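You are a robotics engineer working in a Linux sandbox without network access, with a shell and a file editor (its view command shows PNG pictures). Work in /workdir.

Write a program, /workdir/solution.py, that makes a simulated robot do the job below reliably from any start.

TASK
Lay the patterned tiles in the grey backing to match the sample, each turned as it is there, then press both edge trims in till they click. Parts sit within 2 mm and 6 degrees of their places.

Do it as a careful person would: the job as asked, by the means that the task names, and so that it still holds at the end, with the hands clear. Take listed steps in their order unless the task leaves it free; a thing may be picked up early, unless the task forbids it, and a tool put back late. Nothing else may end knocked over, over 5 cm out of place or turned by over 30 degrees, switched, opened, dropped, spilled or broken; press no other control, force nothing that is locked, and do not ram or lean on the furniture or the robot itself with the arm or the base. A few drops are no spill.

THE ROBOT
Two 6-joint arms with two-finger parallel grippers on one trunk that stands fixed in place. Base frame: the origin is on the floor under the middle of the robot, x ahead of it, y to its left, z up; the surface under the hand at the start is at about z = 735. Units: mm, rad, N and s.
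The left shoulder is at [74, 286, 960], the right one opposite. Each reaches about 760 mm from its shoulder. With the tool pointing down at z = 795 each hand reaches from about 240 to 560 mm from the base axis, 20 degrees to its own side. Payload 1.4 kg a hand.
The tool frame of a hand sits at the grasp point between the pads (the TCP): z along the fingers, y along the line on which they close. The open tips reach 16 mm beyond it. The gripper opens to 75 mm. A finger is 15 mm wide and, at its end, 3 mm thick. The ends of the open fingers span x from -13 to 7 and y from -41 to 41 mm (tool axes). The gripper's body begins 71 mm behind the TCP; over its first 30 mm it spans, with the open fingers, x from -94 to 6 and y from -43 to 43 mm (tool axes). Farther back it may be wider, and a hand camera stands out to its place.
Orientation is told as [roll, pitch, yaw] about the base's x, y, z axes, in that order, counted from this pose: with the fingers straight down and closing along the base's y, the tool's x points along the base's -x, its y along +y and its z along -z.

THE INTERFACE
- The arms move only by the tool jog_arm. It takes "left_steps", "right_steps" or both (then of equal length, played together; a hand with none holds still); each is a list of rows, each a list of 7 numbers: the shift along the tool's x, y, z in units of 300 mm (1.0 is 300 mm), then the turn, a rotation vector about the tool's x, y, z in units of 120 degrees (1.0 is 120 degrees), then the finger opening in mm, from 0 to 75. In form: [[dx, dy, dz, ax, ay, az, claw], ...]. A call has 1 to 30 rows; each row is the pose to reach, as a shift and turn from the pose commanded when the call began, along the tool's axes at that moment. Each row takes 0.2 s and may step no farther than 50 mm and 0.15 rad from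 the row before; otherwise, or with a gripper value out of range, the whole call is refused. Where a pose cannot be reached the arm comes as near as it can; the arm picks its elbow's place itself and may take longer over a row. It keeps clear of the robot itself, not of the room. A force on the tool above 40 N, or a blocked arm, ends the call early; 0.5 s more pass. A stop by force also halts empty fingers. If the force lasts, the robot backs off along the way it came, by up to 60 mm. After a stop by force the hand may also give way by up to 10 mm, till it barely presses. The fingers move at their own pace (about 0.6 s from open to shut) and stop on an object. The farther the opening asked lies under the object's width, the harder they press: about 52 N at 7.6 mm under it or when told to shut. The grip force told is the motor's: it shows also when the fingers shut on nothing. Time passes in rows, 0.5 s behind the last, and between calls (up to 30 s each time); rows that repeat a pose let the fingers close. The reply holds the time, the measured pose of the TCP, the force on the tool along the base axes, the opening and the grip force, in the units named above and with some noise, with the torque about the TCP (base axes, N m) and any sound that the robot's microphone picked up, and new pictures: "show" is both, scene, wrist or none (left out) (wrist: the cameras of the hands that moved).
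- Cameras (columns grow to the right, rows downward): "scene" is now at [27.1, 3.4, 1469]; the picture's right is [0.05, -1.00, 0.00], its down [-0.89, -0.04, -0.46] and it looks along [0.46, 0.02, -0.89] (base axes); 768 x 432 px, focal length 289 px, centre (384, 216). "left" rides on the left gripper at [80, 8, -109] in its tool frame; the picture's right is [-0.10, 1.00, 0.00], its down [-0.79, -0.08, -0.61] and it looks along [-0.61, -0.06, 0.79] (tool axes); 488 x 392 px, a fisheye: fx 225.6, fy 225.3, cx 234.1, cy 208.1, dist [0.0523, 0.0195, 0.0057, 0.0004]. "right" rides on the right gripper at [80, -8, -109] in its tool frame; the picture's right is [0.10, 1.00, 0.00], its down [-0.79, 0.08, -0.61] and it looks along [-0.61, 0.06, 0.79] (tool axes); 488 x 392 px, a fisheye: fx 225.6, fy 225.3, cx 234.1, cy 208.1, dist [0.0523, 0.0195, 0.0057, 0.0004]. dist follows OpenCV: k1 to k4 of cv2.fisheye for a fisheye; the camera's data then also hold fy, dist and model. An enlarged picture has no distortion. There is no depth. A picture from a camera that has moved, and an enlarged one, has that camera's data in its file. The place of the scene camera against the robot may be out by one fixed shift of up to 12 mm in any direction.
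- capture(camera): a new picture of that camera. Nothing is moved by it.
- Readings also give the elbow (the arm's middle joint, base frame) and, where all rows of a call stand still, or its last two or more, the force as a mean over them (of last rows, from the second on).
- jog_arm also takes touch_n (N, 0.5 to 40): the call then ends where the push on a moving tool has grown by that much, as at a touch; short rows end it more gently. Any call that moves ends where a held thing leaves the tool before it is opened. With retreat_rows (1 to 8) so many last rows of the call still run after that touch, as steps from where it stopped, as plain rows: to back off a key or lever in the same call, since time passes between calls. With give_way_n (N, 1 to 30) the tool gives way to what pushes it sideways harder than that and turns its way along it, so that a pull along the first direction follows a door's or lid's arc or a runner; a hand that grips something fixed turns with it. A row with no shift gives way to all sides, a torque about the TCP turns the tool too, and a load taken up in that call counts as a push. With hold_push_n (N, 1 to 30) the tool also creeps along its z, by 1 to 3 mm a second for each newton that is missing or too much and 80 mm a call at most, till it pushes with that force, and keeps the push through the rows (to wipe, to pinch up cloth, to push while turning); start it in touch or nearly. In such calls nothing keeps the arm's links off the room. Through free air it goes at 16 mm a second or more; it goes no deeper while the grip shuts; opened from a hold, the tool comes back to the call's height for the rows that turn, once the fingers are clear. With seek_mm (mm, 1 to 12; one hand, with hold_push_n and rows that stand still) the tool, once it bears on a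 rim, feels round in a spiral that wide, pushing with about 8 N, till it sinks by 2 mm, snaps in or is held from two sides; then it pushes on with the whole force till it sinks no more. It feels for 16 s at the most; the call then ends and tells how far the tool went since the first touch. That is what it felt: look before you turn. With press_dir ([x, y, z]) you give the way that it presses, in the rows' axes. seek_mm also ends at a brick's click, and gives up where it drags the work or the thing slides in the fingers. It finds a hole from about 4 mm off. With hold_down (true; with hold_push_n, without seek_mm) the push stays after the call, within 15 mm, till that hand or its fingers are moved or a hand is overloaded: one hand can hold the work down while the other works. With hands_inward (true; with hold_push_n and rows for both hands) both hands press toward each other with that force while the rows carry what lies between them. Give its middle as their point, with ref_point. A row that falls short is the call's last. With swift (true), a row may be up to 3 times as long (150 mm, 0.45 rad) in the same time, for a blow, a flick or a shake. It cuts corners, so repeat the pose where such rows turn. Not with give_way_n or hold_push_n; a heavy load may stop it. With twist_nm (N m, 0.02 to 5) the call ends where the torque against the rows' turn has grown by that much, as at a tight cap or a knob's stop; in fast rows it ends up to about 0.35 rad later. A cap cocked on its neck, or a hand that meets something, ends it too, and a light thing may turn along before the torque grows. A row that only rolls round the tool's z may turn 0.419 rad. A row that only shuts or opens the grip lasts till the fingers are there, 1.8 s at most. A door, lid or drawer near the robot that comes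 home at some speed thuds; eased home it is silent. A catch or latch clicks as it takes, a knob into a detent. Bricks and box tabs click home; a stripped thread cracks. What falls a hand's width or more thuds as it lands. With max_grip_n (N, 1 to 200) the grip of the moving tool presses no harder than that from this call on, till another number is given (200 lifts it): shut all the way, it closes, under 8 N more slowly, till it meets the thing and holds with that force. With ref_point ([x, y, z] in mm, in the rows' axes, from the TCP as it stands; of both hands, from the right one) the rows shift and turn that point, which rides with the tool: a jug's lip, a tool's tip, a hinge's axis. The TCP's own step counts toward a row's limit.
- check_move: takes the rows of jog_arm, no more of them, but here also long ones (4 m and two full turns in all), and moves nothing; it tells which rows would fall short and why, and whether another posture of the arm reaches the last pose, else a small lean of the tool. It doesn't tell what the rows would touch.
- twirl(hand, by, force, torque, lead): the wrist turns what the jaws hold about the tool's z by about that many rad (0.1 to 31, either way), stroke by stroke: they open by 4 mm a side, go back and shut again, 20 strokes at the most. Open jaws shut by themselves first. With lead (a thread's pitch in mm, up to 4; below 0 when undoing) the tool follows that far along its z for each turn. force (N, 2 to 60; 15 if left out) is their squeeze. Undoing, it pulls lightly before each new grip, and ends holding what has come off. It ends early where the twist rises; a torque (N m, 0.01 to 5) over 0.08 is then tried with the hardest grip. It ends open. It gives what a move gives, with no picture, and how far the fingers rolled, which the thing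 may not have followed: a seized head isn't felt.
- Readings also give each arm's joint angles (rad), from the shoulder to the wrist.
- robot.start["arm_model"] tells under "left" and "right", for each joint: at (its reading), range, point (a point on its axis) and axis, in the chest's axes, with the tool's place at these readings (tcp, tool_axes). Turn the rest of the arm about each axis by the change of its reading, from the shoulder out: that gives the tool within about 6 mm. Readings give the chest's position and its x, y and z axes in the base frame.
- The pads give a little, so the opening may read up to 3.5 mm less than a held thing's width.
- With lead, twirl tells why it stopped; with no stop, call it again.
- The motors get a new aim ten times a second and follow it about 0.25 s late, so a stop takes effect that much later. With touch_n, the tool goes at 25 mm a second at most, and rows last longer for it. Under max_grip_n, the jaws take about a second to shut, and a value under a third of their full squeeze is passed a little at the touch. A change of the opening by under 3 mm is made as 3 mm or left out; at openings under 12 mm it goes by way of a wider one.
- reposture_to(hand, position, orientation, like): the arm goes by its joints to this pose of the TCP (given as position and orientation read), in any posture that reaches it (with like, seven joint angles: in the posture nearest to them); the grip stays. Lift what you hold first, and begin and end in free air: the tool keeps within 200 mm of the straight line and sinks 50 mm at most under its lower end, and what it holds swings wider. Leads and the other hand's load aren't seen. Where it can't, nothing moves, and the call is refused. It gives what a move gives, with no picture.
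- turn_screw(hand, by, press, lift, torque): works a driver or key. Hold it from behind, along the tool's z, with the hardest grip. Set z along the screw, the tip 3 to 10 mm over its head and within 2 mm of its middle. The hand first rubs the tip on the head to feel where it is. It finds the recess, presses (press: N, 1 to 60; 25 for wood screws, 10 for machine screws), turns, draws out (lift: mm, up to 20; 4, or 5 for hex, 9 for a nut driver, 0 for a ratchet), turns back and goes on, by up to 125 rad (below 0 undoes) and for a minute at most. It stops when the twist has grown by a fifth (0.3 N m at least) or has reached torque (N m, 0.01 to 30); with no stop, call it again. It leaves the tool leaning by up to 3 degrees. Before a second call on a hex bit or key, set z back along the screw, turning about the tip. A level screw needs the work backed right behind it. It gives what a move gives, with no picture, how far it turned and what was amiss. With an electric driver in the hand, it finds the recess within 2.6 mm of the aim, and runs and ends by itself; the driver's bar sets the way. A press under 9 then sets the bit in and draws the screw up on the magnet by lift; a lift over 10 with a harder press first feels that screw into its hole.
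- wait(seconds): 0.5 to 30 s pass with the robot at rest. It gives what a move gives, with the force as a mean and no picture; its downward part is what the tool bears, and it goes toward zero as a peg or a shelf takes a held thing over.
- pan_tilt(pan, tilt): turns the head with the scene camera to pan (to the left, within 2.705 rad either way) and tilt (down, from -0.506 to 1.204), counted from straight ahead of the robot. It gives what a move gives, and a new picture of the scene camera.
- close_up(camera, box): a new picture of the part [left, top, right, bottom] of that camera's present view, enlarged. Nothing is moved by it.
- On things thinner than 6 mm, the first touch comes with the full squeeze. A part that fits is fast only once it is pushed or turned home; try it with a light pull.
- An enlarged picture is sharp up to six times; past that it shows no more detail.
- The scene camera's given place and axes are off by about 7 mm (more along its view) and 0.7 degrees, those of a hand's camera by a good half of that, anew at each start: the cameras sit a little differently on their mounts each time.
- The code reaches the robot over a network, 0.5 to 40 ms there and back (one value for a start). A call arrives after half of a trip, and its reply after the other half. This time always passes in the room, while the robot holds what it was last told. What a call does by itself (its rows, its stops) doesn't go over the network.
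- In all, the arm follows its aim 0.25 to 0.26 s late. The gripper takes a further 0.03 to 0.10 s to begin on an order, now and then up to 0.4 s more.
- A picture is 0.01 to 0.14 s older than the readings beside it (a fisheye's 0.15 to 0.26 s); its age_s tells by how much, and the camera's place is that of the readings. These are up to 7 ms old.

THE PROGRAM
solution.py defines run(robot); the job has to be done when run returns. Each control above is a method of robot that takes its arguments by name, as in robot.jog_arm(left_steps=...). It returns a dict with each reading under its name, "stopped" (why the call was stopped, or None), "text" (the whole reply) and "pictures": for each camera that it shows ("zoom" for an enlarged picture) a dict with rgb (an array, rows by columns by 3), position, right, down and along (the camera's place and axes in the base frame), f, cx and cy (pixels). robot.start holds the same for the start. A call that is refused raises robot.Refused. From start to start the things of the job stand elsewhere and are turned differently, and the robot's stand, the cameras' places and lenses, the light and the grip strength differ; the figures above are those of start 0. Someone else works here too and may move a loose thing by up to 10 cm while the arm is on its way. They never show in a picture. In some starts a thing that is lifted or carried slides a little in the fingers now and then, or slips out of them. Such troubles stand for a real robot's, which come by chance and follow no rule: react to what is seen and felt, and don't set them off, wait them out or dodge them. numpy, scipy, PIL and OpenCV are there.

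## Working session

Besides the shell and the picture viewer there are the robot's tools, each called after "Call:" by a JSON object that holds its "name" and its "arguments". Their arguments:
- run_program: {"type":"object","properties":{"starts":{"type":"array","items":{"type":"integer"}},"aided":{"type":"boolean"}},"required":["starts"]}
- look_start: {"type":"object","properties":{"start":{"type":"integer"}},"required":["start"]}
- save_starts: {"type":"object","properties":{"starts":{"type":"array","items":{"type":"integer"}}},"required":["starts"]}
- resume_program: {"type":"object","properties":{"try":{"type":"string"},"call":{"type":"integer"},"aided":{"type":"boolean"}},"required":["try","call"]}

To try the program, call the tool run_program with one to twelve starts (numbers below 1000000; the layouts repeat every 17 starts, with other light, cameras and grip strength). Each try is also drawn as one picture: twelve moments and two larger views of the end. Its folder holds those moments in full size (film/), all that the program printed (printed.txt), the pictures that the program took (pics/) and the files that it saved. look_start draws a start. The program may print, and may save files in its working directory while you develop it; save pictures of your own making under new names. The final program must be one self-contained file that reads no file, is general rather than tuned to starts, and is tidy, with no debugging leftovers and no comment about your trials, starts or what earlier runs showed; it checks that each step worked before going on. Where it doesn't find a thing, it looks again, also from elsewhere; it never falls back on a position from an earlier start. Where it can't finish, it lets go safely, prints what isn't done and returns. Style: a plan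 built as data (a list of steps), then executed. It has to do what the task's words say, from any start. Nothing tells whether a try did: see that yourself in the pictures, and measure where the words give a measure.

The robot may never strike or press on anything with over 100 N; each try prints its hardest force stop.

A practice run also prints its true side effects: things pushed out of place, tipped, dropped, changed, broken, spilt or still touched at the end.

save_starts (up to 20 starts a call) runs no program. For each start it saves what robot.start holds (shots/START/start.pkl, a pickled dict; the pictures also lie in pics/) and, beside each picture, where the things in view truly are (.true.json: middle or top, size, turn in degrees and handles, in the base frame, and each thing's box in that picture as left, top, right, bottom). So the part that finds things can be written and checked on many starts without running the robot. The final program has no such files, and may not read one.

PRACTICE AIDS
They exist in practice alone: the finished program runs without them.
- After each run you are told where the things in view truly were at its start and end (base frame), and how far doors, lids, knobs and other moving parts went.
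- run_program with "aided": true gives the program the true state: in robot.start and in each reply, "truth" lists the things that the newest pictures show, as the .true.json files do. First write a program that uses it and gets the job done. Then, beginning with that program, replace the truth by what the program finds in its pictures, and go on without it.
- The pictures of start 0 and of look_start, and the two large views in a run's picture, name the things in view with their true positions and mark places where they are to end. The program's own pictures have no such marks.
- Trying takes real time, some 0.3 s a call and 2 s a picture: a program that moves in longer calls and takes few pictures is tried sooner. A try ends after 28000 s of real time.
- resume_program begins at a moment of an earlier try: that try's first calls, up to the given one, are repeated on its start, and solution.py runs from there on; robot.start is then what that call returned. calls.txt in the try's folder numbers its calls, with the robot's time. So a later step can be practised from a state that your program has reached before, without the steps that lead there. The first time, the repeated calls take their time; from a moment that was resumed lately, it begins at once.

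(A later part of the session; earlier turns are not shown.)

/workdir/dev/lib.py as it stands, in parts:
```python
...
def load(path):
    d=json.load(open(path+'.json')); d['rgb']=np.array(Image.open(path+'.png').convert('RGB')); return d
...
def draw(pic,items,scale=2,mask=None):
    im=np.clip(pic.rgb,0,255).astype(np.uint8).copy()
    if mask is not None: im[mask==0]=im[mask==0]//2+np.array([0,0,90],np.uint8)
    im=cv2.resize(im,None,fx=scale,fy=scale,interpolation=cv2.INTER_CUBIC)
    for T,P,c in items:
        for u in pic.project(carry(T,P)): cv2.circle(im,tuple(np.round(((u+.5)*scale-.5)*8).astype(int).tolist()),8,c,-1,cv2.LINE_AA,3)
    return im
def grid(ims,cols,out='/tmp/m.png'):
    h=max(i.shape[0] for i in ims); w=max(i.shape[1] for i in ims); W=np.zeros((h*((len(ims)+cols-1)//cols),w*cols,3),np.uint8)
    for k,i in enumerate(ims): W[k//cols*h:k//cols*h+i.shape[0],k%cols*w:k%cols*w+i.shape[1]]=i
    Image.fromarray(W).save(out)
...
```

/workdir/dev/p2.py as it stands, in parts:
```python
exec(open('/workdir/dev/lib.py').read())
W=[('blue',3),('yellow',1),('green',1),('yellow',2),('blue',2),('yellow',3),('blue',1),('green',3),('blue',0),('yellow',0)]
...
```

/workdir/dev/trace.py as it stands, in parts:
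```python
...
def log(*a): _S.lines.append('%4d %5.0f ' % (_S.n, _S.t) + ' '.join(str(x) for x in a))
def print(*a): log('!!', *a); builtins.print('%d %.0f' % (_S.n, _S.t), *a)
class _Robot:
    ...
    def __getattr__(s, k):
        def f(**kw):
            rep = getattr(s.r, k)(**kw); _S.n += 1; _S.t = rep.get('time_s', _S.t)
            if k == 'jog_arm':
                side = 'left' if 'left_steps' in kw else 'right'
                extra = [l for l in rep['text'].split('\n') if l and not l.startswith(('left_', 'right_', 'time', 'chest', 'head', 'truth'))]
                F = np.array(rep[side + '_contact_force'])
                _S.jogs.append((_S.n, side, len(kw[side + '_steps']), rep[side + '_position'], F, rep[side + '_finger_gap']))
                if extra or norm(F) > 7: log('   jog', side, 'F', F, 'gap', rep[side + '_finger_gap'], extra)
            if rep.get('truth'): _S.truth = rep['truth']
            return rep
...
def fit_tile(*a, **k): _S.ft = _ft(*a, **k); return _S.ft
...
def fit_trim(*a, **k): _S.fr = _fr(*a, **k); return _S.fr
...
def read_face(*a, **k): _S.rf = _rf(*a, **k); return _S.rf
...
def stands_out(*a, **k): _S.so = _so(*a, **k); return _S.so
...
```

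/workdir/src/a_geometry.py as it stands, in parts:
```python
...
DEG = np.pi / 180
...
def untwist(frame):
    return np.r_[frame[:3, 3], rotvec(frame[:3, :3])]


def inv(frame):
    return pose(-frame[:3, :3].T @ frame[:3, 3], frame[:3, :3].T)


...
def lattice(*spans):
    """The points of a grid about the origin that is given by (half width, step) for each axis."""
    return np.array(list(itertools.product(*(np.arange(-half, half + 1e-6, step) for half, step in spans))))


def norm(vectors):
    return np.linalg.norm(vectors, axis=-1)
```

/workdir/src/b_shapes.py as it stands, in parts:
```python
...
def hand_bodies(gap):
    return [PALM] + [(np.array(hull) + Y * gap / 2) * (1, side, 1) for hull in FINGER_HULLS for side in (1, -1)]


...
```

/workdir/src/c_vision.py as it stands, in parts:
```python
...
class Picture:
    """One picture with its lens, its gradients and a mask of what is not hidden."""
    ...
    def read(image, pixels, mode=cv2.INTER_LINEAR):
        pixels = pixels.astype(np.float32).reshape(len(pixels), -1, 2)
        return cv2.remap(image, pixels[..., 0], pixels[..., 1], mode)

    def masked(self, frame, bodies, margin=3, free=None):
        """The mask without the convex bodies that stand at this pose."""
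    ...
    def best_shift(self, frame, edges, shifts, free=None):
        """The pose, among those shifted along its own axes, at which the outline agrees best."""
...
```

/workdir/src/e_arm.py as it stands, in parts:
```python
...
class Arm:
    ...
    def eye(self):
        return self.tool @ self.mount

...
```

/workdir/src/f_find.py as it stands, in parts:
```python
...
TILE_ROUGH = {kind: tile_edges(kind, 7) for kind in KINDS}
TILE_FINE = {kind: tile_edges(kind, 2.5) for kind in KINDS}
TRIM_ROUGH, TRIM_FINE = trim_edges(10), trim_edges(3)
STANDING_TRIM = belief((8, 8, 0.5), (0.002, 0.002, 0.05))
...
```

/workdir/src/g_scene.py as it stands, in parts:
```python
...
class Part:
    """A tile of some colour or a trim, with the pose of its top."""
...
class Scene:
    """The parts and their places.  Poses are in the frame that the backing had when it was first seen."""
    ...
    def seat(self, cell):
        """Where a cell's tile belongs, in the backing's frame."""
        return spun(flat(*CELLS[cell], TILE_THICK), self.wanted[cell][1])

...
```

View /workdir/runs/013_start9/film.png

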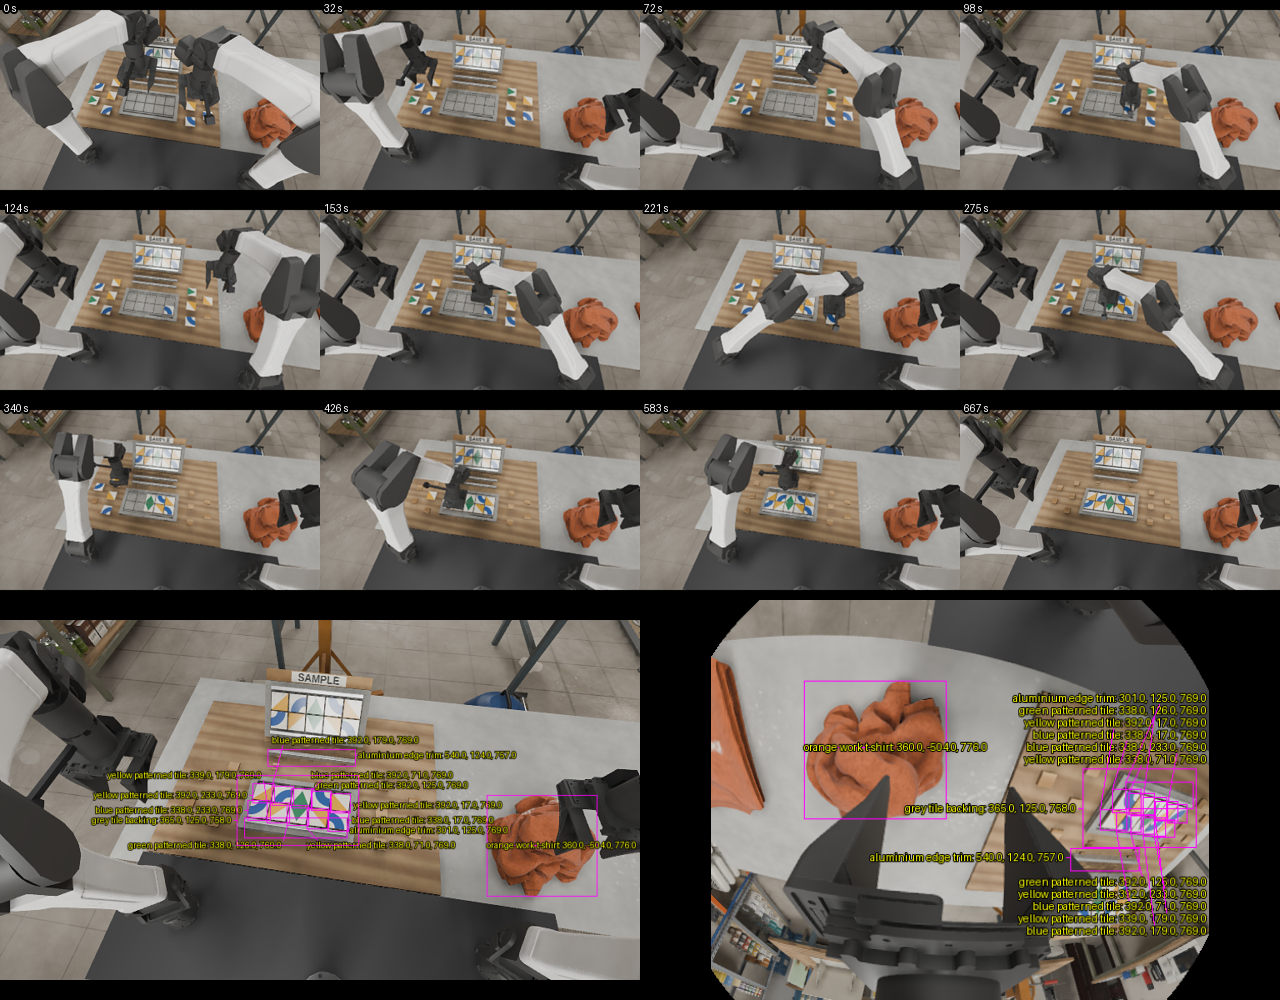

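```bash
cd /workdir && sed -i "s/('left_', 'right_', 'time', 'chest', 'head', 'truth'))/('left_', 'right_', 'time', 'chest', 'head', 'truth', 'left joints', 'right joints'))/" dev/trace.py && cat > dev/lg.sh <<'EOF'
#!/bin/bash
# lg.sh run from to
grep -v 'jog.*\[".* joints allow[^"]*"\]$' /workdir/runs/$1/log.txt | awk -v a=${2:-0} -v b=${3:-99999} '$1>=a && $1<=b' | sed -e 's/  */ /g' -e 's/\[ /[/g' -e 's/ \]/]/g' | cut -c1-${4:-170}
EOF
chmod +x dev/lg.sh; dev/lg.sh 013_start9 340 470; echo; dev/lg.sh 013_start9 108 345 | grep -v -e 'kit 0.9' -e 'kit 1.0' -e 'tile 1.00' -e close -e 'let go' | head -120
```

```text
 340 445 tile 0.98 y0 0.94 [0.1 0.9 1. -0.1 -0.1 -0.] F [0.3 0.9 -0.5]
 341 445 kit 0.99 n352 [-1.1 -0.2 -0.4 0.2 0.2 -0.] 
 347 451 tile 1.00 y0 0.94 [-0.3 -0. 0.5 0.3 0.3 0.2] F [0.8 -0.9 -1.1]
 348 451 kit 0.97 n312 [-0.5 0.3 0.3 0.1 -0.1 -0.1] 
 348 451 miss [0.9 -0.4 -0. 0.2 0.5 0.2] xy 0.94
 354 456 tile 1.00 y0 0.94 [0. 0. -0. 0.1 -0. 0.] F [-0.8 0.3 -1.2]
 355 456 kit 0.98 n318 [0.5 1.1 -0. 0. -0. 0.1] 
 355 456 miss [-1. -0.5 -0.2 -0. 0.1 -0.2] xy 1.02
 361 461 tile 1.00 y0 0.95 [-0.1 0. 0.1 -0. 0.1 0.] F [0.9 0.2 -0.1]
 362 461 kit 0.97 n311 [0.4 -0.6 0. -0.1 -0. 0.1] 
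 362 461 miss [0.5 0.4 0.4 0.1 -0.1 0.1] xy 0.50
 363 462 let go
 366 465 kit 0.99 n364 [-0.4 -0.3 -0.3 0.1 -0. -0.2] 
 367 465 tile 1.00 y0 0.98 [0.6 0.4 0.2 -0.2 -0. -0.] F [0.8 -0.6 -0.7]
 367 465 miss [0.6 0.4 0.2 -0.2 -0. -0.] xy 0.56
 367 465 STEP check the tiles
 370 469 kit 0.97 n476 [-1. -1.2 -0. -0.1 0. -0.1] 
 370 469 miss [0.4 0.5 0. 0. -0.1 0.] xy 0.53
 370 469 miss [-0.5 0.1 0.1 -0. 0.1 0.3] xy 0.65
 370 469 miss [0.5 -0.3 0.1 -0. 0. -0.1] xy 0.54
 370 469 miss [-0.4 -0.6 0.1 -0. 0. -0.] xy 0.64
 370 469 miss [-0.3 -0.4 0. -0. 0. -0.6] xy 0.65
 370 469 miss [-0.7 -0.3 0.1 -0. 0. 0.6] xy 0.92
 370 469 miss [-0.1 -0.2 0. -0. -0. -0.] xy 0.17
 370 469 miss [0.4 0. 0. 0. 0. 0.2] xy 0.50
 370 469 miss [0.2 -0.1 0. -0. -0. -0.1] xy 0.29
 372 473 kit 0.97 n410 [-0.4 0.9 0.1 0.1 -0.2 -0.2] 
 372 473 miss [0.2 -0.4 0. -0. -0. -0.8] xy 0.75
 372 473 STEP stand the near trim in its slot
 372 473 take trim [129. 0. 3.] left flip 0 pitch 0 roll 0
 374 476 kit 1.00 n303 [2. 2.5 1. -0.2 -0.3 0.1] 
 377 478 kit 1.00 n231 [1.7 1.8 0.8 0. -0.4 0.1] 
 380 482 close trimfit 0.85 n122 [129.7 1.6 -8.3 0.1 -0.4 -0.2]
 382 486 held gap 9.9 F [1.1 -0.1 0.3]
 383 486 held trim 0.90 [-0.3 -1.1 0. 0. 0. 0.]
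 386 491 kit 1.00 n241 [0. -0. -0.5 -0.1 -1.1 -0.1] 
 391 496 kit 0.99 n218 [-0.4 -0.1 0.7 -0.1 0.2 -0.1] 
 391 496 tongue [-0.7 131.3 4.] held 10.3 far [-1. 22.7] F [0.8 0.5 -1.4] L [2.5 -2.2 2.7]
 393 497 kit 0.99 n217 [0.6 1.3 -0.5 -0. 0. 0.2] 
 393 497 tongue [-2.6 132. 0.8] held 6.9 far [-3.7 19.] F [-0.2 0.5 -0.6] L [1.5 -1.1 0.3]
 395 498 kit 0.96 n201 [-0. 0. 0.1 -0. -0. 0.] 
 395 498 tongue [-2.4 131.4 -2.4] held 4.1 far [-2.7 17.1] F [0.3 -1.4 1.] L [0.1 0. -0.7]
 397 499 kit 0.95 n204 [0.1 0.4 -0.1 -0. -0.1 0.1] 
 397 499 tongue [-2.2 131.2 -3.4] held 3.2 far [-2.2 16.3] F [0.2 -1.8 1.] L [-0.6 1.1 -1.7]
 399 502 kit 0.96 n205 [-0.1 0. -0.1 0.1 0.4 -0.1] 
 399 502 tongue [-2.4 134.5 -6.4] held -2.2 far [-3. 6.2] F [-2.2 -0.1 0.3] L [-1. 2.4 -1.]
 401 505 kit 0.99 n179 [-1.2 0.1 -0.3 -0. -0.3 -0.1] 
 401 505 tongue [-2.3 134.8 -4.2] held -4.4 far [-1.8 -4.7] F [-2.2 -0.7 5.1] L [-1.2 2.8 -4.4]
 403 506 kit 0.99 n179 [0.2 0. -0.1 -0. -0.1 0.] 
 403 506 tongue [-2.3 134.8 -4.3] held -4.4 far [-1.7 -4.7] F [-0.2 -1.5 9.] L [-2.4 4.1 -8.1]
 405 507 kit 1.00 n181 [0. -0.6 0.1 -0. -0.3 -0.1] 
 405 507 tongue [-2. 134.8 -4.6] held -4.5 far [-1.8 -4.3] F [0.7 -2.5 12.3] L [-3.9 5.1 -11.7]
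 406 508 jog left F [-0.6 -2.9 15.3] gap 9.9 ["left joints allow a turn about the tool's z of: [1.047, -3.316]", 'heard: snap']
 407 508 kit 1.00 n176 [0.3 1. -0.4 0.1 0.3 0.2] 
 407 508 tongue [-2. 134.2 -6.6] held -5.8 far [-2. -4.4] F [-0.6 -2.9 15.3] L [-5. 5.9 -14.4]
 409 511 let go
 410 513 STEP press the near trim home
 410 513 STEP stand the far trim in its slot
 410 513 take trim [175. 0. 3.] left flip 0 pitch 0 roll 0
 412 517 kit 1.00 n156 [0.6 1.9 0.4 -0.3 0.9 0.4] 
 414 519 kit 0.99 n152 [8.7 -0.2 3.9 0.8 -4.5 -0.6] 
 416 522 close trimfit 0.82 n103 [176.9 -1.2 25.1 1.8 -9.8 -0.]
 417 524 !! stand the far trim in its slot: the fingers did not get hold of the trim part
 417 524 recover
 423 535 kit 0.99 n276 [0.4 -0.7 -0.1 0.2 -0.3 0.3] 
 423 535 scan left [114. 24. 137.] missing {} loose 1
 423 535 take trim [174. -0. 3.] left flip 0 pitch 10 roll 0
 425 541 kit 1.00 n171 [-1.1 1.9 -1. 0.3 2.1 -0.2] 
 428 544 kit 1.00 n156 [1. 1.4 -0.4 0.4 -0.4 -0.3] 
 432 549 close trimfit 0.71 n119 [173.1 1.7 -3.7 0.5 -2.7 -0.3]
 434 553 held gap 9.9 F [0.2 0.3 -0.2]
 435 553 held trim 0.89 [-0.4 -1. 0.1 0. 0. 0.]
 438 558 kit 1.00 n93 [0.5 -0.6 -1.1 0.1 -1.4 -0.1] NO
 438 558 !! stand the far trim in its slot: the backing is not to be seen from here
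 438 558 recover
 443 563 kit 0.98 n101 [0.8 1.1 1.5 -1.4 0.6 0.2] 
 449 570 kit 0.99 n96 [0. -0.1 -1.4 0.6 -2.3 -0.2] NO
 449 570 !! stand the far trim in its slot: the backing is not where it was
 449 570 recover
 454 576 kit 1.00 n103 [-2.1 0.8 0.9 -1.2 1. -0.1] 
 461 583 kit 0.99 n92 [2.2 -0.9 -0.8 0.5 -2.7 -0.1] NO
 461 583 !! stand the far trim in its slot: the backing is not where it was
 461 583 recover
 466 588 kit 1.00 n106 [0.3 -0.1 2.3 -1.3 0.4 0.] 

 108 157 miss [-0.2 -0.9 0. 0.3 -0.2 -0.] xy 0.91
 108 157 STEP lay the tile in row 1, column 2
 108 157 take yellow [20. -226. -1.] right pitch 0 cell 1 False
 121 175 held gap 49.4 F [0.8 0.7 -0.4]
 124 180 tile 0.96 y0 0.98 [-0.6 0.9 0.4 0.6 1. -0.6] F [0.1 -0.4 1.4]
 133 187 tile 0.99 y0 0.98 [0.1 -0.1 -0.1 -0.1 -0.3 0.1] F [-0.1 0.5 -0.5]
 134 187 miss [1.4 0.1 1. -0.1 -0.5 0.3] xy 1.51
 138 189 miss [0.5 -0.1 0. -0. 0.1 0.1] xy 0.51
 143 193 miss [0.7 -0.2 0.1 0. -0. 0.4] xy 0.91
 143 193 STEP lay the tile in row 2, column 2
 143 193 take blue [-70. -225. -1.] left pitch 0 cell 6 False
 148 210 tile 0.94 b0 0.99 [-3.6 -0.5 3.7 -0. 1.2 -0.] F [0.3 0.2 0.]
 155 216 tile 0.98 b0 0.99 [-0.1 -0.1 0.1 -0. 0. 0.] F [-0.5 1.3 0.3]
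 157 220 held gap 49.4 F [0. 0. -0.8]
 160 224 tile 0.97 b0 1.00 [0.5 0.3 0.6 0.1 0. 0.1] F [-0.8 -0.4 0.2]
 168 230 miss [0.9 -0. -0.8 -0. -0.3 0.1] xy 0.92
 173 233 miss [0.3 0.3 0.5 0.1 0.1 0.4] xy 0.50
 178 237 tile 0.96 b0 0.99 [-0. -0.8 0. -0.1 0.3 0.] F [-0.8 0.9 0.5]
 178 237 miss [-0. -0.8 0. -0.1 0.3 0.] xy 0.82
 178 237 STEP lay the tile in row 1, column 3
 178 237 take green [108. -227. 1.] right pitch 10 cell 2 False
 188 257 tile 0.97 g0 0.90 [0.1 0. 0.1 -0.1 0. -0.1] F [0.3 0.3 -0.2]
 190 260 held gap 49.4 F [0.6 -0.6 -1.1]
 203 275 miss [-0.8 1.6 -3.5 0.3 0.1 0.] xy 1.67
 210 281 tile 0.96 g0 0.82 [-0. -0.1 -0.2 -0.1 -0. 0.] F [-4.2 -5.2 -1.]
 211 281 miss [0.9 -0.9 0.4 -0.3 -0.1 0.1] xy 0.97
 215 284 tile 0.96 g0 0.81 [0. 0. 0. -0. -0.1 0.1] F [-1.3 0.5 -0.5]
 216 284 miss [-0.6 0.6 0.2 0.1 0.1 0.2] xy 0.67
 221 288 miss [0.9 -0.8 -0.2 0.1 -0.1 0.] xy 0.94
 221 288 STEP lay the tile in row 2, column 3
 221 288 take green [-25. 315. 1.] left pitch 0 cell 7 False
 233 310 held gap 49.4 F [2.2 1. -2.6]
 236 317 tile 0.88 g0 0.99 [-0.3 -0. -1.3 0.7 2.9 -0.5] F [-1.1 0.4 -0.8]
 242 322 tile 0.86 g0 0.99 [0.1 -0.1 0.2 0. 0.1 0.] F [-0.9 1.3 -0.4]
 243 322 miss [0.4 -0.6 -0.3 -0.1 -0. -0.1] xy 0.68
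 248 326 miss [-0.3 -0.9 0.1 0.5 -0. 0.1] xy 1.00
 248 326 STEP lay the tile in row 1, column 4
 248 326 take yellow [109. 225. 0.] left pitch 0 cell 3 False
 256 340 tile 0.86 y0 0.95 [-0.5 0. -0.5 0.9 -0.5 -0.] F [0.6 -0.2 1.]
 258 344 held gap 49.4 F [-0.2 0.6 -0.5]
 261 350 tile 0.93 y0 0.97 [-0.2 -0.1 2.4 -0.7 0.7 0.1] F [0. -0.6 0.]
 266 353 miss [-0.2 1.1 -0.3 0.2 0.2 -0.3] xy 1.22
 270 355 miss [0.6 0.1 -0.1 -0.1 -0.4 0.1] xy 0.61
 275 360 miss [-0.7 -1. -0.3 0.2 0. 0.1] xy 1.02
 275 360 STEP lay the tile in row 2, column 4
 275 360 take blue [63. 314. 1.] left pitch 0 cell 8 False
 283 371 tile 0.94 b0 0.97 [0. 0.6 0.2 0.1 0.2 -0.] F [-0.5 -0.5 0.6]
 285 375 held gap 49.0 F [0. -0.4 -1.1]
 289 385 tile 0.86 b0 0.98 [-0.2 -0.1 0.8 -0.2 -0.2 -0.1] F [-0.3 -0.1 -0.4]
 294 389 tile 0.82 b0 0.97 [-0. 0. 0. 0.1 -0.1 -0.] F [0.3 -0.4 0.]
 295 389 miss [0. -0.4 -0.6 -0.1 0.1 -0.3] xy 0.50
 300 394 miss [-0.1 0.7 -0.2 -0.1 0.2 0.1] xy 0.77
 300 394 STEP lay the tile in row 1, column 5
 300 394 take blue [-70. 224. -1.] left pitch 0 cell 4 False
 313 409 held gap 49.0 F [-0.1 0.1 -0.6]
 317 420 tile 0.90 b0 1.00 [-0.1 -0.2 -0. 2.6 0.9 0.1] F [0.2 -1. -0.6]
 323 423 miss [-0.3 0.1 -0.8 -0.5 -0.5 -0.4] xy 0.52
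 328 428 miss [-0.5 0.2 -0.4 0.1 0.1 -0.4] xy 0.69
 328 428 STEP lay the tile in row 2, column 5
 328 428 take yellow [17. 219. 3.] left pitch 0 cell 9 False
 335 436 tile 0.91 y0 0.95 [0. -0.2 -0.1 0.1 -0.1 0.] F [-0.4 -0.2 0.]
 337 439 held gap 49.4 F [0.1 0.1 -0.9]
 340 445 tile 0.98 y0 0.94 [0.1 0.9 1. -0.1 -0.1 -0.] F [0.3 0.9 -0.5]
```

```bash
cd /workdir && dev/lg.sh 013_start5 85 125; dev/lg.sh 013_start5 246 290; echo; dev/lg.sh 013_start0 345 470
```

```text
 85 134 tile 0.90 y0 0.79 [-0. 0. 0.1 0. 0. 0.] F [-2. -0.6 -0.1]
 86 134 kit 0.97 n393 [0.8 -0.8 -0.4 -0. 0.1 -0.3] 
 86 134 miss [-0.7 -0.6 0.6 0.1 0. 0.1] xy 0.75
 87 136 let go
 90 138 kit 0.98 n412 [-1.4 1.8 0.5 0. -0.1 0.3] 
 91 138 tile 1.00 y0 0.90 [-0.1 0.3 0.2 -0.2 0.2 0.1] F [1.4 0.4 0.]
 91 138 miss [-0.1 0.3 0.2 -0.2 0.2 0.1] xy 0.39
 91 138 STEP lay the tile in row 1, column 2
 91 138 take yellow [63. -313. 2.] right pitch 0 cell 1 False
 94 144 tile 1.00 y0 0.98 [4. 3.2 -3. -0.4 -0.1 -0.4] F [-0.3 0.5 0.7]
 96 146 tile 1.00 y0 0.84 [0.5 0.4 -0.1 0.2 -0.2 0.1] F [-1.2 0.5 -0.7]
 99 148 tile 0.94 y0 0.84 [-0.6 -0.5 -0.5 -0.3 -0.2 -0.1] F [2.3 0.3 -0.4]
 99 148 close
 101 152 jog right F [-4.8 1.5 -0.4] gap 40.3 ["right joints allow a turn about the tool's z of: [0.349, -3.665]", 'stopped in row 9 (right hand): the held thing left the
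 101 152 !! lay the tile in row 1, column 2: the right arm stopped: stopped in row 9 (right hand): the held thing left the tool; the commanded pose is now the measured on
 101 152 recover
 107 162 kit 0.99 n739 [-1.6 -1.5 -2.1 -0.4 0.1 0.2] 
 107 162 scan right [29. -317. 140.] missing {} loose 10
 107 162 take yellow [59. -315. -1.] right pitch 10 cell 1 False
 109 169 tile 1.00 y0 0.99 [-0.2 1.5 -1.7 -0.1 -0.4 -0.] F [-1.2 -0.6 0.5]
 111 171 tile 0.92 y0 0.85 [0.6 0.3 0.4 0. -0.1 -0.1] F [-0.9 -0.3 0.6]
 115 174 tile 0.84 y0 0.82 [0.4 0.1 0.4 -0.2 -0.2 -0.] F [-0.5 0. -0.1]
 117 175 tile 0.83 y0 0.82 [-0.9 -0.2 0. 0.2 0.1 0.2] F [-2.3 -0.7 -0.5]
 117 175 close
 119 179 held gap 49.0 F [0. -0.5 -0.9]
 123 189 tile 0.74 y0 0.88 [-0.8 -0. 0.3 -0.8 0.1 -0.5] F [-0.8 -0.6 -0.3]
 124 189 kit 0.99 n593 [0.7 1.3 0.2 0.2 -0. 0.] 
 246 312 let go
 249 315 kit 0.95 n493 [-0.3 -1. 0.1 -0.1 -0. -0.] 
 250 315 tile 1.00 g0 0.99 [-0.5 -0.4 -0.6 -0.2 0.1 0.] F [1.6 -1.3 0.5]
 250 315 miss [-0.5 -0.4 -0.6 -0.2 0.1 0.] xy 0.49
 250 315 STEP lay the tile in row 2, column 3
 250 315 take green [108. -226. 0.] right pitch 30 cell 7 False
 254 330 tile 0.97 g0 0.95 [-2.8 -1. -1.9 0.3 0.5 0.1] F [1.2 -0.2 0.7]
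 256 332 tile 0.79 g0 0.60 [-0.8 -0.1 -0.3 -0.1 0.1 0.3] NO F [-1.2 0.1 0.8]
 256 332 !! lay the tile in row 2, column 3: the green tile is not where it was
 256 332 recover
 262 341 kit 0.99 n720 [0.9 -3. -1.1 -0.3 0. -0.2] 
 262 341 scan right [25. -242. 138.] missing {} loose 7
 262 341 take green [110. -226. -2.] right pitch 30 cell 7 False
 264 347 tile 0.84 g0 0.89 [-1.6 -0.3 0.2 0.3 0.4 0.1] F [0.5 -0.6 0.1]
 267 349 tile 0.78 g0 0.57 [-0.8 1.6 -0.3 -0.2 0.1 -0.2] NO F [-2.7 -0.5 0.6]
 267 349 !! lay the tile in row 2, column 3: the green tile is not where it was
 267 349 recover
 273 358 kit 1.00 n714 [0.5 -1.9 -0.6 -0.2 0. -0.2] 
 273 358 scan right [22. -242. 138.] missing {} loose 7
 273 358 take green [110. -226. -1.] right pitch 40 cell 7 False
 275 364 tile 0.78 g0 0.50 [-1.9 -0.7 0.1 0.3 0.9 0.1] NO F [-0.3 0.2 -0.2]
 275 364 !! lay the tile in row 2, column 3: the green tile is not where it was
 275 364 recover
 281 373 kit 1.00 n710 [0.4 -2. -0.6 -0.2 0.1 -0.1] 
 281 373 scan right [21. -242. 137.] missing {} loose 7
 281 373 take green [110. -226. -2.] right pitch 30 cell 7 False
 283 378 tile 0.98 g0 0.93 [-1.3 -0.8 0.2 0.3 0.6 0.1] F [0.2 0.3 -0.4]
 286 380 tile 0.81 g0 0.56 [-0.6 -0.3 -0.2 -0.3 -0. 0.4] NO F [1.6 0.1 0.2]
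 286 380 !! lay the tile in row 2, column 3: the green tile is not where it was
 286 380 recover

 345 416 kit 1.00 n369 [0.2 0.8 -0.1 0.2 0.1 0.1] 
 346 416 tile 1.00 y0 0.96 [0.1 0.4 0. -0.2 -0.1 -0.1] F [0.4 -0.9 -0.4]
 346 416 miss [0.1 0.4 0. -0.2 -0.1 -0.1] xy 0.49
 346 416 STEP check the tiles
 349 420 kit 1.00 n507 [-0.6 -0.7 0.2 0. 0. -0.] 
 349 420 miss [-0.2 0.1 0. 0. -0. 0.3] xy 0.35
 349 420 miss [-0. -0.5 0.1 -0. 0.1 -0.1] xy 0.49
 349 420 miss [-0.1 -0.1 0.1 0. 0. 0.1] xy 0.19
 349 420 miss [-0.3 0. 0.1 0. 0. 0.1] xy 0.37
 349 420 miss [-0.5 0.2 0.1 -0. 0. -0.1] xy 0.58
 349 420 miss [0.4 -0. 0. -0. -0. 0.2] xy 0.49
 349 420 miss [-0.2 -0.3 0. 0. 0. -0.] xy 0.29
 349 420 miss [-0.3 0.1 -0. -0. 0. -0.2] xy 0.42
 351 423 kit 0.99 n402 [0.4 0.5 0.7 -0. -0.1 -0.2] 
 351 423 miss [0.1 0. 0. 0. 0. -0.2] xy 0.21
 351 423 miss [0.1 0.5 0. 0. 0. -0.3] xy 0.59
 351 423 STEP stand the near trim in its slot
 351 423 take trim [-145. -25. 3.] left flip 0 pitch 0 roll 0
 353 426 kit 1.00 n224 [-1.1 -3. 2.5 -0.2 0.4 0.] 
 353 426 !! stand the near trim in its slot: the trim is not where it was
 353 426 recover
 359 435 kit 0.98 n258 [-0.2 -0.7 0.2 -0.2 0.3 0.3] 
 359 435 scan left [-145. -24. 139.] missing {} loose 2
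 359 435 take trim [-145. -25. 3.] left flip 0 pitch 0 roll 0
 361 440 kit 1.00 n241 [-1.5 -1.6 1.8 -0.3 0.5 -0.1] 
 361 440 !! stand the near trim in its slot: the trim is not where it was
 361 440 recover
 367 449 kit 1.00 n267 [-0.3 -0.5 0.3 -0.6 0.3 0.] 
 367 449 scan left [-143. -26. 137.] missing {} loose 2
 367 449 take trim [-145. -26. 3.] right flip 2 pitch 0 roll 0
 370 462 kit 1.00 n291 [1.3 2.4 1.7 0.1 0.4 -0.] 
 372 464 kit 1.00 n255 [-0. 0. 0.9 0.1 0.5 -0.] 
 377 469 close trimfit 0.85 n125 [-147. -27.4 -11.1 -1.5 0.4 -164.5]
 379 473 held gap 9.9 F [0.1 -1.2 -1.4]
 380 473 held trim 0.66 [-0. 0.3 0. 0. -0. -0.]
 383 476 kit 0.99 n214 [2. -1.3 -0.2 0.2 -0.9 -0.3] 
 385 478 kit 0.99 n212 [-0.5 -0.8 -0.6 0. -0.1 -0.] 
 385 478 tongue [-2. 132.1 3.8] held 10.3 far [-1.5 22.9] F [0.3 0.7 0.4] L [0.2 -1.2 -1.8]
 387 479 kit 0.99 n205 [-1.4 2.3 0.9 0. 0. 0.4] 
 387 479 tongue [-2.5 132.7 -1.4] held 5.2 far [-1.8 18.1] F [-1.4 -2.1 -0.6] L [0.2 -1.9 -1.8]
 389 480 kit 0.98 n201 [0.4 -0.6 0.2 0.1 0.1 -0.] 
 389 480 tongue [-2.3 132.8 -4.4] held 1.7 far [-2.2 13.5] F [0.3 1.3 2.6] L [-1.9 0.1 -2.2]
 391 483 kit 1.00 n201 [0.8 -0.8 0.3 -0.2 0.9 -0.2] 
 391 483 tongue [-2.4 134.9 -6.8] held -2.8 far [-3.6 4.9] F [-2.1 -3.1 0.6] L [-0.8 -2.5 -2.1]
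 393 487 kit 1.00 n172 [-0.3 -0.3 -0.8 -0.1 -0.6 0.] 
 393 487 tongue [-2.7 135.2 -4.3] held -4.4 far [-2.6 -4.6] F [-1.7 -1.4 2.] L [-1.1 -3. -4.5]
 395 488 kit 1.00 n172 [0.2 0.1 -0.2 0. 0. -0.1] 
 395 488 tongue [-2.7 135.2 -4.4] held -4.5 far [-2.8 -4.6] F [-1.2 -0.1 3.6] L [-1.9 -3.7 -9.]
 397 489 kit 1.00 n172 [-0.1 -0.2 -0.5 -0. 0.1 -0.1] 
 397 489 tongue [-2.7 135.2 -4.5] held -4.5 far [-2.8 -4.5] F [-0.2 2.4 6.9] L [-2.2 -4.2 -12.6]
 399 490 kit 1.00 n172 [-0.2 0.2 0.1 0. 0. 0.1] 
 399 490 tongue [-2.7 135.2 -4.7] held -4.6 far [-2.7 -4.6] F [-0.3 1.5 8.1] L [-2.6 -5. -16.5]
 399 490 !! stand the near trim in its slot: the trim did not go into its slot
 399 490 recover
 404 496 kit 1.00 n238 [-0.1 0.3 0.3 0.2 -0.4 0.1] 
 410 502 kit 0.99 n207 [1.5 -1.1 -1.2 -0. -0.3 -0.2] 
 411 504 levelled [-0.1 0.2 -2. -0.1 0.2 -0.]
 414 507 kit 0.99 n222 [1.3 0.1 0.2 0.2 -0.8 -0.2] 
 416 509 kit 0.99 n213 [-0.6 0.3 -0.1 -0. -0.2 0.1] 
 416 509 tongue [-0.3 131.3 3.5] held 10.2 far [0.5 23.1] F [0.1 0.8 0.2] L [-1.1 -0.4 -1.4]
 418 510 kit 0.99 n208 [-0.6 0.2 -0.3 0.1 -0.2 0.3] 
 418 510 tongue [-2.5 132.3 -0.3] held 5.7 far [-1.5 17.3] F [-0.1 -0.5 -0.1] L [-0.5 -0.5 -1.2]
 420 511 kit 0.98 n203 [-0.3 0. 0.2 -0. 0. -0.1] 
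 420 511 tongue [-1.9 131.1 -5.1] held 1.5 far [-4.9 14.5] F [-1.5 -3. -0.1] L [-1. -0.3 0.1]
 422 512 kit 0.98 n198 [1.1 -1. 0. -0. 0.1 -0.2] 
 422 512 tongue [-1.9 131.1 -5.3] held 1.3 far [-4.9 14.3] F [-1. -1.4 0.] L [-1.9 -1.6 -0.]
 424 513 kit 0.98 n203 [-0.2 -0.3 0. 0. 0.1 0.] 
 424 513 tongue [-1.8 131.1 -5.5] held 1.1 far [-2.8 13.9] F [-0.7 -0.3 -0.3] L [-2.7 -3.2 -0.2]
 426 514 kit 0.97 n201 [0.4 -0.5 0.3 0.1 0.2 -0.1] 
 426 514 tongue [-1.9 131.1 -5.7] held 0.9 far [-2.5 13.6] F [1.8 0.6 -1.7] L [-3.8 -3.6 1.9]
 428 515 kit 0.99 n210 [0.2 0. 0.1 0. 0. 0.] 
 428 515 tongue [-2.1 131.6 -4.9] held 2.0 far [-1.7 15.4] F [0. -0.1 -1.] L [-4.9 -3.9 3.]
 430 518 kit 1.00 n212 [-0. -0.6 0.5 -0.2 1.1 -0.1] 
 430 518 tongue [-3.1 135.1 -6.3] held -2.2 far [-3.2 5.8] F [-0.9 -0.4 -0.4] L [-5.5 -6.7 -1.5]
 432 521 kit 1.00 n188 [-0.8 -0.3 -0.7 -0.2 -0.4 0.1] 
 432 521 tongue [-3.8 135.2 -6.7] held -6.4 far [-2.5 -5.8] F [-0.5 -0.2 1.3] L [-5.2 -6.3 -1.7]
 434 524 let go
 435 526 STEP press the near trim home
 437 531 kit 0.99 n185 [-0.5 0.3 0.7 0. -0.1 -0.2] 
 440 533 kit 0.98 n152 [-0.7 0.9 -0.4 -0.4 -0.1 -0.3] 
 447 542 jog right F [-1.5 -3.5 22.6] gap 0.0 ["right joints allow a turn about the tool's z of: [1.222, -2.967]", 'heard: snap']
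 449 546 STEP stand the far trim in its slot
 449 546 take trim [176. -55. 3.] right flip 0 pitch 20 roll 12
 451 552 kit 0.99 n121 [4.4 -2.7 0.2 -0.2 -0.4 -0.3] 
 454 554 kit 1.00 n122 [4.6 -0.7 0.9 0. -0.6 -0.4] 
 456 557 close trimfit 0.79 n161 [176.7 -55.4 -9.5 -0.6 -0.2 177.5]
 458 561 held gap 9.9 F [-0.7 -0.2 -1.]
 459 561 held trim 0.76 [-0.7 -0.5 0. 0. -0. 0.]
 462 565 kit 1.00 n104 [1.2 1.4 -0.5 -0.2 -0.5 -0.1] 
 467 569 kit 0.99 n94 [-0.1 0.1 0.3 -0. 0.2 -0.] NO
 467 569 !! stand the far trim in its slot: the backing is not where it was
 467 569 recover
```

```bash
cd /workdir && cat >> dev/lib.py <<'EOF'
_LK={}
def look(run,n):
    """picture, tool, mount, scene, load of a traced look"""
    if run not in _LK: _LK[run]={l[0]:l for l in pickle.load(open(f'/workdir/runs/{run}/trace.pkl','rb'))[0]}
    _,side,tool,mount,gap,sd,ld=_LK[run][n][:7]
    p=Picture(load(_g.glob(f'/workdir/runs/{run}/pics/{n:03d}_*.png')[0][:-4])); p.whole=p.free; p.free=p.masked(inv(mount),hand_bodies(gap))
    sc=Scene(); vars(sc).update(sd); sc.loose=[Part(*x) for x in sd['loose']]
    return p,tool,mount,sc,ld
U=np.repeat([1,DEG],3)
EOF
ls runs/013_start9/pics | sed -n 7,60p | grep png | tr '\n' ' '; python3 - <<'EOF'
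import pickle
L=pickle.load(open('/workdir/runs/013_start9/trace.pkl','rb'))[0]; print([l[0] for l in L][:30], len(L))
EOF
ls runs/013_start9/pics/*.png | wc -l
```

```text
004_zoom.png 005_left.png 007_left.png 010_left.png 012_left.png 015_left.png 018_left.png 021_left.png 025_zoom.png 026_right.png 029_right.png 032_right.png 035_right.png 037_right.png 040_right.png 042_zoom.png 045_zoom.png 049_zoom.png 055_zoom.png 056_right.png 066_zoom.png 067_right.png 070_zoom.png 071_right.png 076_right.png 077_zoom.png 081_zoom.png [3, 4, 6, 8, 10, 12, 14, 16, 19, 20, 22, 24, 26, 28, 30, 32, 34, 38, 43, 44, 52, 53, 56, 57, 61, 62, 65, 68, 70, 77] 163
166
```

```bash
cd /workdir && python3 - <<'EOF'
p='/workdir/dev/lib.py'; s=open(p).read()
s=s.replace("_LK[run]={l[0]:l for l in pickle.load(open(f'/workdir/runs/{run}/trace.pkl','rb'))[0]}","_LK[run]={l[0]:(*l,f) for l,f in zip(pickle.load(open(f'/workdir/runs/{run}/trace.pkl','rb'))[0],sorted((f for f in _g.glob(f'/workdir/runs/{run}/pics/*.png') if '/000_' not in f),key=lambda f:int(f.split('/')[-1].split('_')[0])))}")
s=s.replace("load(_g.glob(f'/workdir/runs/{run}/pics/{n:03d}_*.png')[0][:-4])","load(_LK[run][n][-1][:-4])")
open(p,'w').write(s)
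EOF
cat > dev/v1.py <<'EOF'
exec(open('/workdir/dev/lib.py').read())
ims=[]
for run,n,kind,near in(('013_start9',65,'yellow',(62,-311)),('013_start9',70,'yellow',(62,-311)),('013_start5',256,'green',(108,-226)),('013_start5',275,'green',(108,-226)),('013_start5',117,'yellow',(60,-315)),('013_start9',62,'blue',None)):
    p,tool,mount,sc,ld=look(run,n); eye=tool@mount
    G=sc.seat(0) if near is None else min(sc.loose,key=lambda t:norm(t.frame[:2,3]-near)).frame
    st=p.best_shift(inv(eye)@G,TILE_ROUGH[kind],lattice((16,1),(16,1),(0,1))); f=fit_tile(p,kind,st,(4,2.5,1.5,.8))
    print(p.rgb.shape,f.support,untwist(eye@f.frame)/U,read_face(p,f.frame))
    ims.append(draw(p,[(f.frame,TILE_FINE[kind].points,(255,0,0))],1))
grid([cv2.resize(i,None,fx=500/i.shape[0],fy=500/i.shape[0],interpolation=cv2.INTER_AREA) for i in ims],3)
EOF
python3 dev/v1.py
```

```text
(488, 488, 3) 0.7830188679245284 [  60.27 -317.93    2.89   -1.01   -0.32  -93.19] ('yellow', 0, np.float32(0.974047))
(488, 488, 3) 0.7641509433962265 [  58.58 -315.96    2.51   -1.03   -0.46  -92.94] ('yellow', 0, np.float32(0.93834263))
(488, 488, 3) 0.7916666666666666 [ 112.06 -225.33   -1.93   -0.94    0.27  179.97] ('green', 0, np.float32(0.60377234))
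(488, 488, 3) 0.7833333333333333 [ 111.64 -224.84   -1.41   -1.44    0.54  179.83] ('green', 0, np.float32(0.49872744))
(488, 488, 3) 0.8301886792452831 [  60.31 -315.     -1.53   -0.56   -0.45  -92.51] ('yellow', 0, np.float32(0.82318276))
(488, 488, 3) 1.0 [ -27.84 -107.21    8.18   -0.1     0.26  -90.11] ('blue', 0, np.float32(0.9969795))
```

View /tmp/m.png

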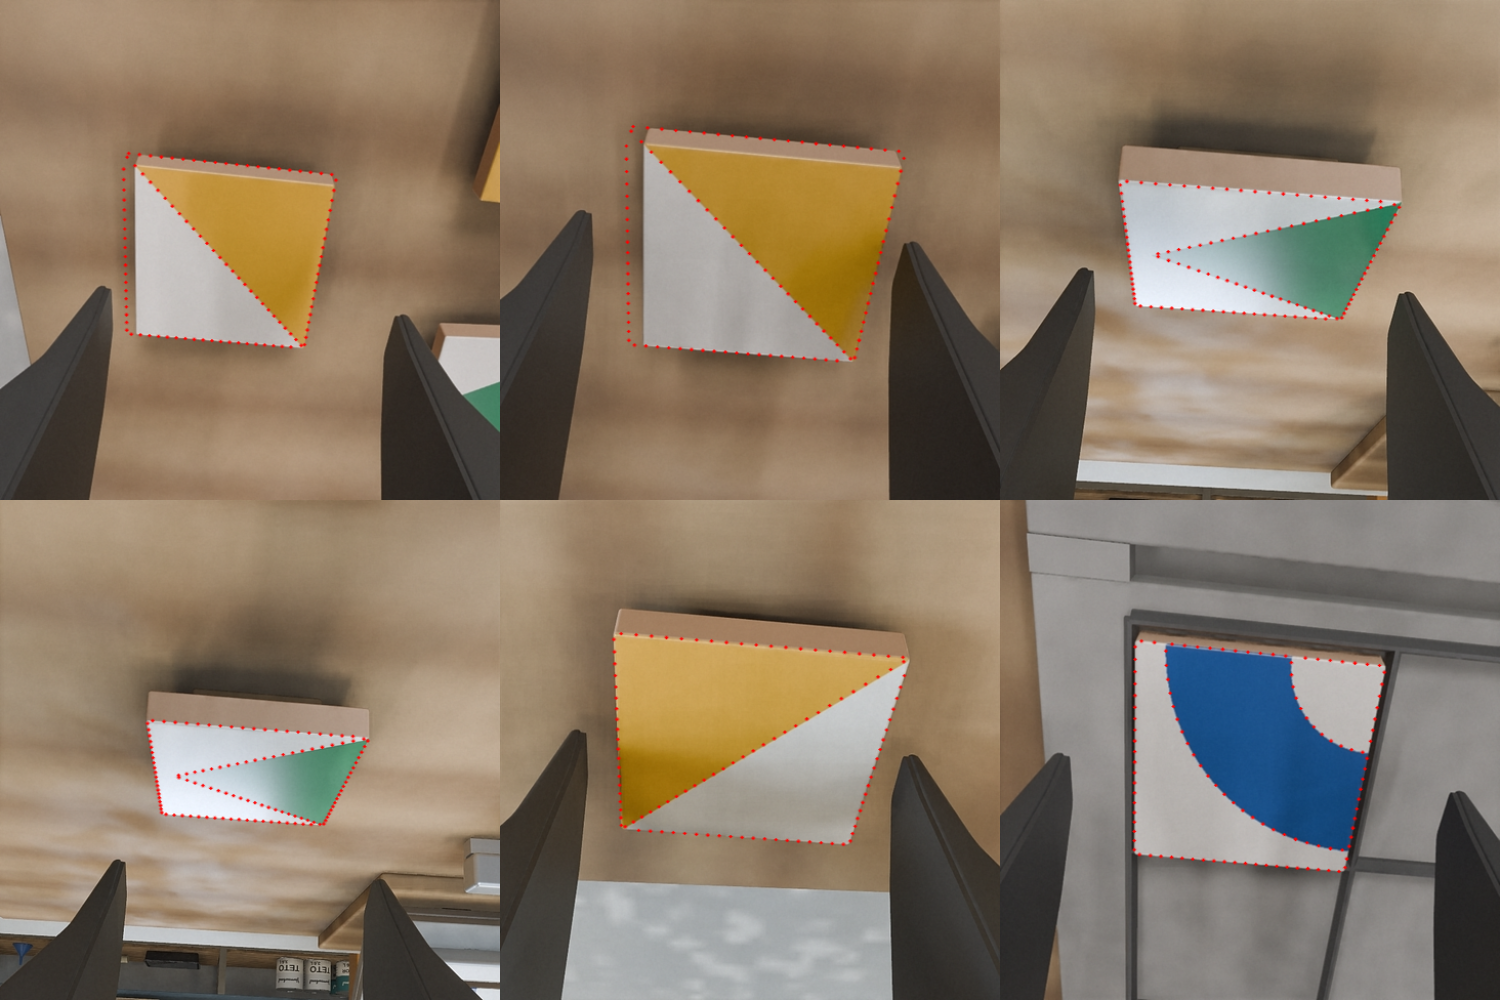

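```bash
cd /workdir && cat > dev/v2.py <<'EOF'
exec(open('/workdir/dev/lib.py').read())
ims=[]
for run,n,near in(('013_start0',353,(-145,-25)),('013_start0',361,(-145,-25)),('013_start0',451,(176,-55)),('013_start9',414,(175,0)),('013_start9',438,None),('013_start0',467,None)):
    p,tool,mount,sc,ld=look(run,n); eye=tool@mount
    if near:
        G=min(sc.loose,key=lambda t:norm(t.frame[:2,3]-near)).frame
        f=fit_trim(p,inv(eye)@G,(14,24),STANDING_TRIM); print(p.rgb.shape,f.support,f.count,untwist(eye@f.frame)/U,stands_out(p,f.frame)); F=f.frame
    else: F=mount_inv=inv(mount)@ld[1]
    ims.append(draw(p,[(F,TRIM_ROUGH.points,(255,0,0))],1.3))
grid(ims,3)
EOF
python3 dev/v2.py
```

```text
(392, 488, 3) 0.9943502824858758 176 [-145.    -27.98    3.26    0.      0.01   15.84] False
(392, 488, 3) 0.9945652173913043 183 [-145.22  -26.44    3.03    0.01    0.     15.79] True
(392, 488, 3) 0.946078431372549 193 [179.14 -57.53   2.67   0.01   0.12 177.75] True
(392, 488, 3) 0.5763888888888888 83 [175.08   1.62   3.28  -0.03  -0.    -0.05] True
```

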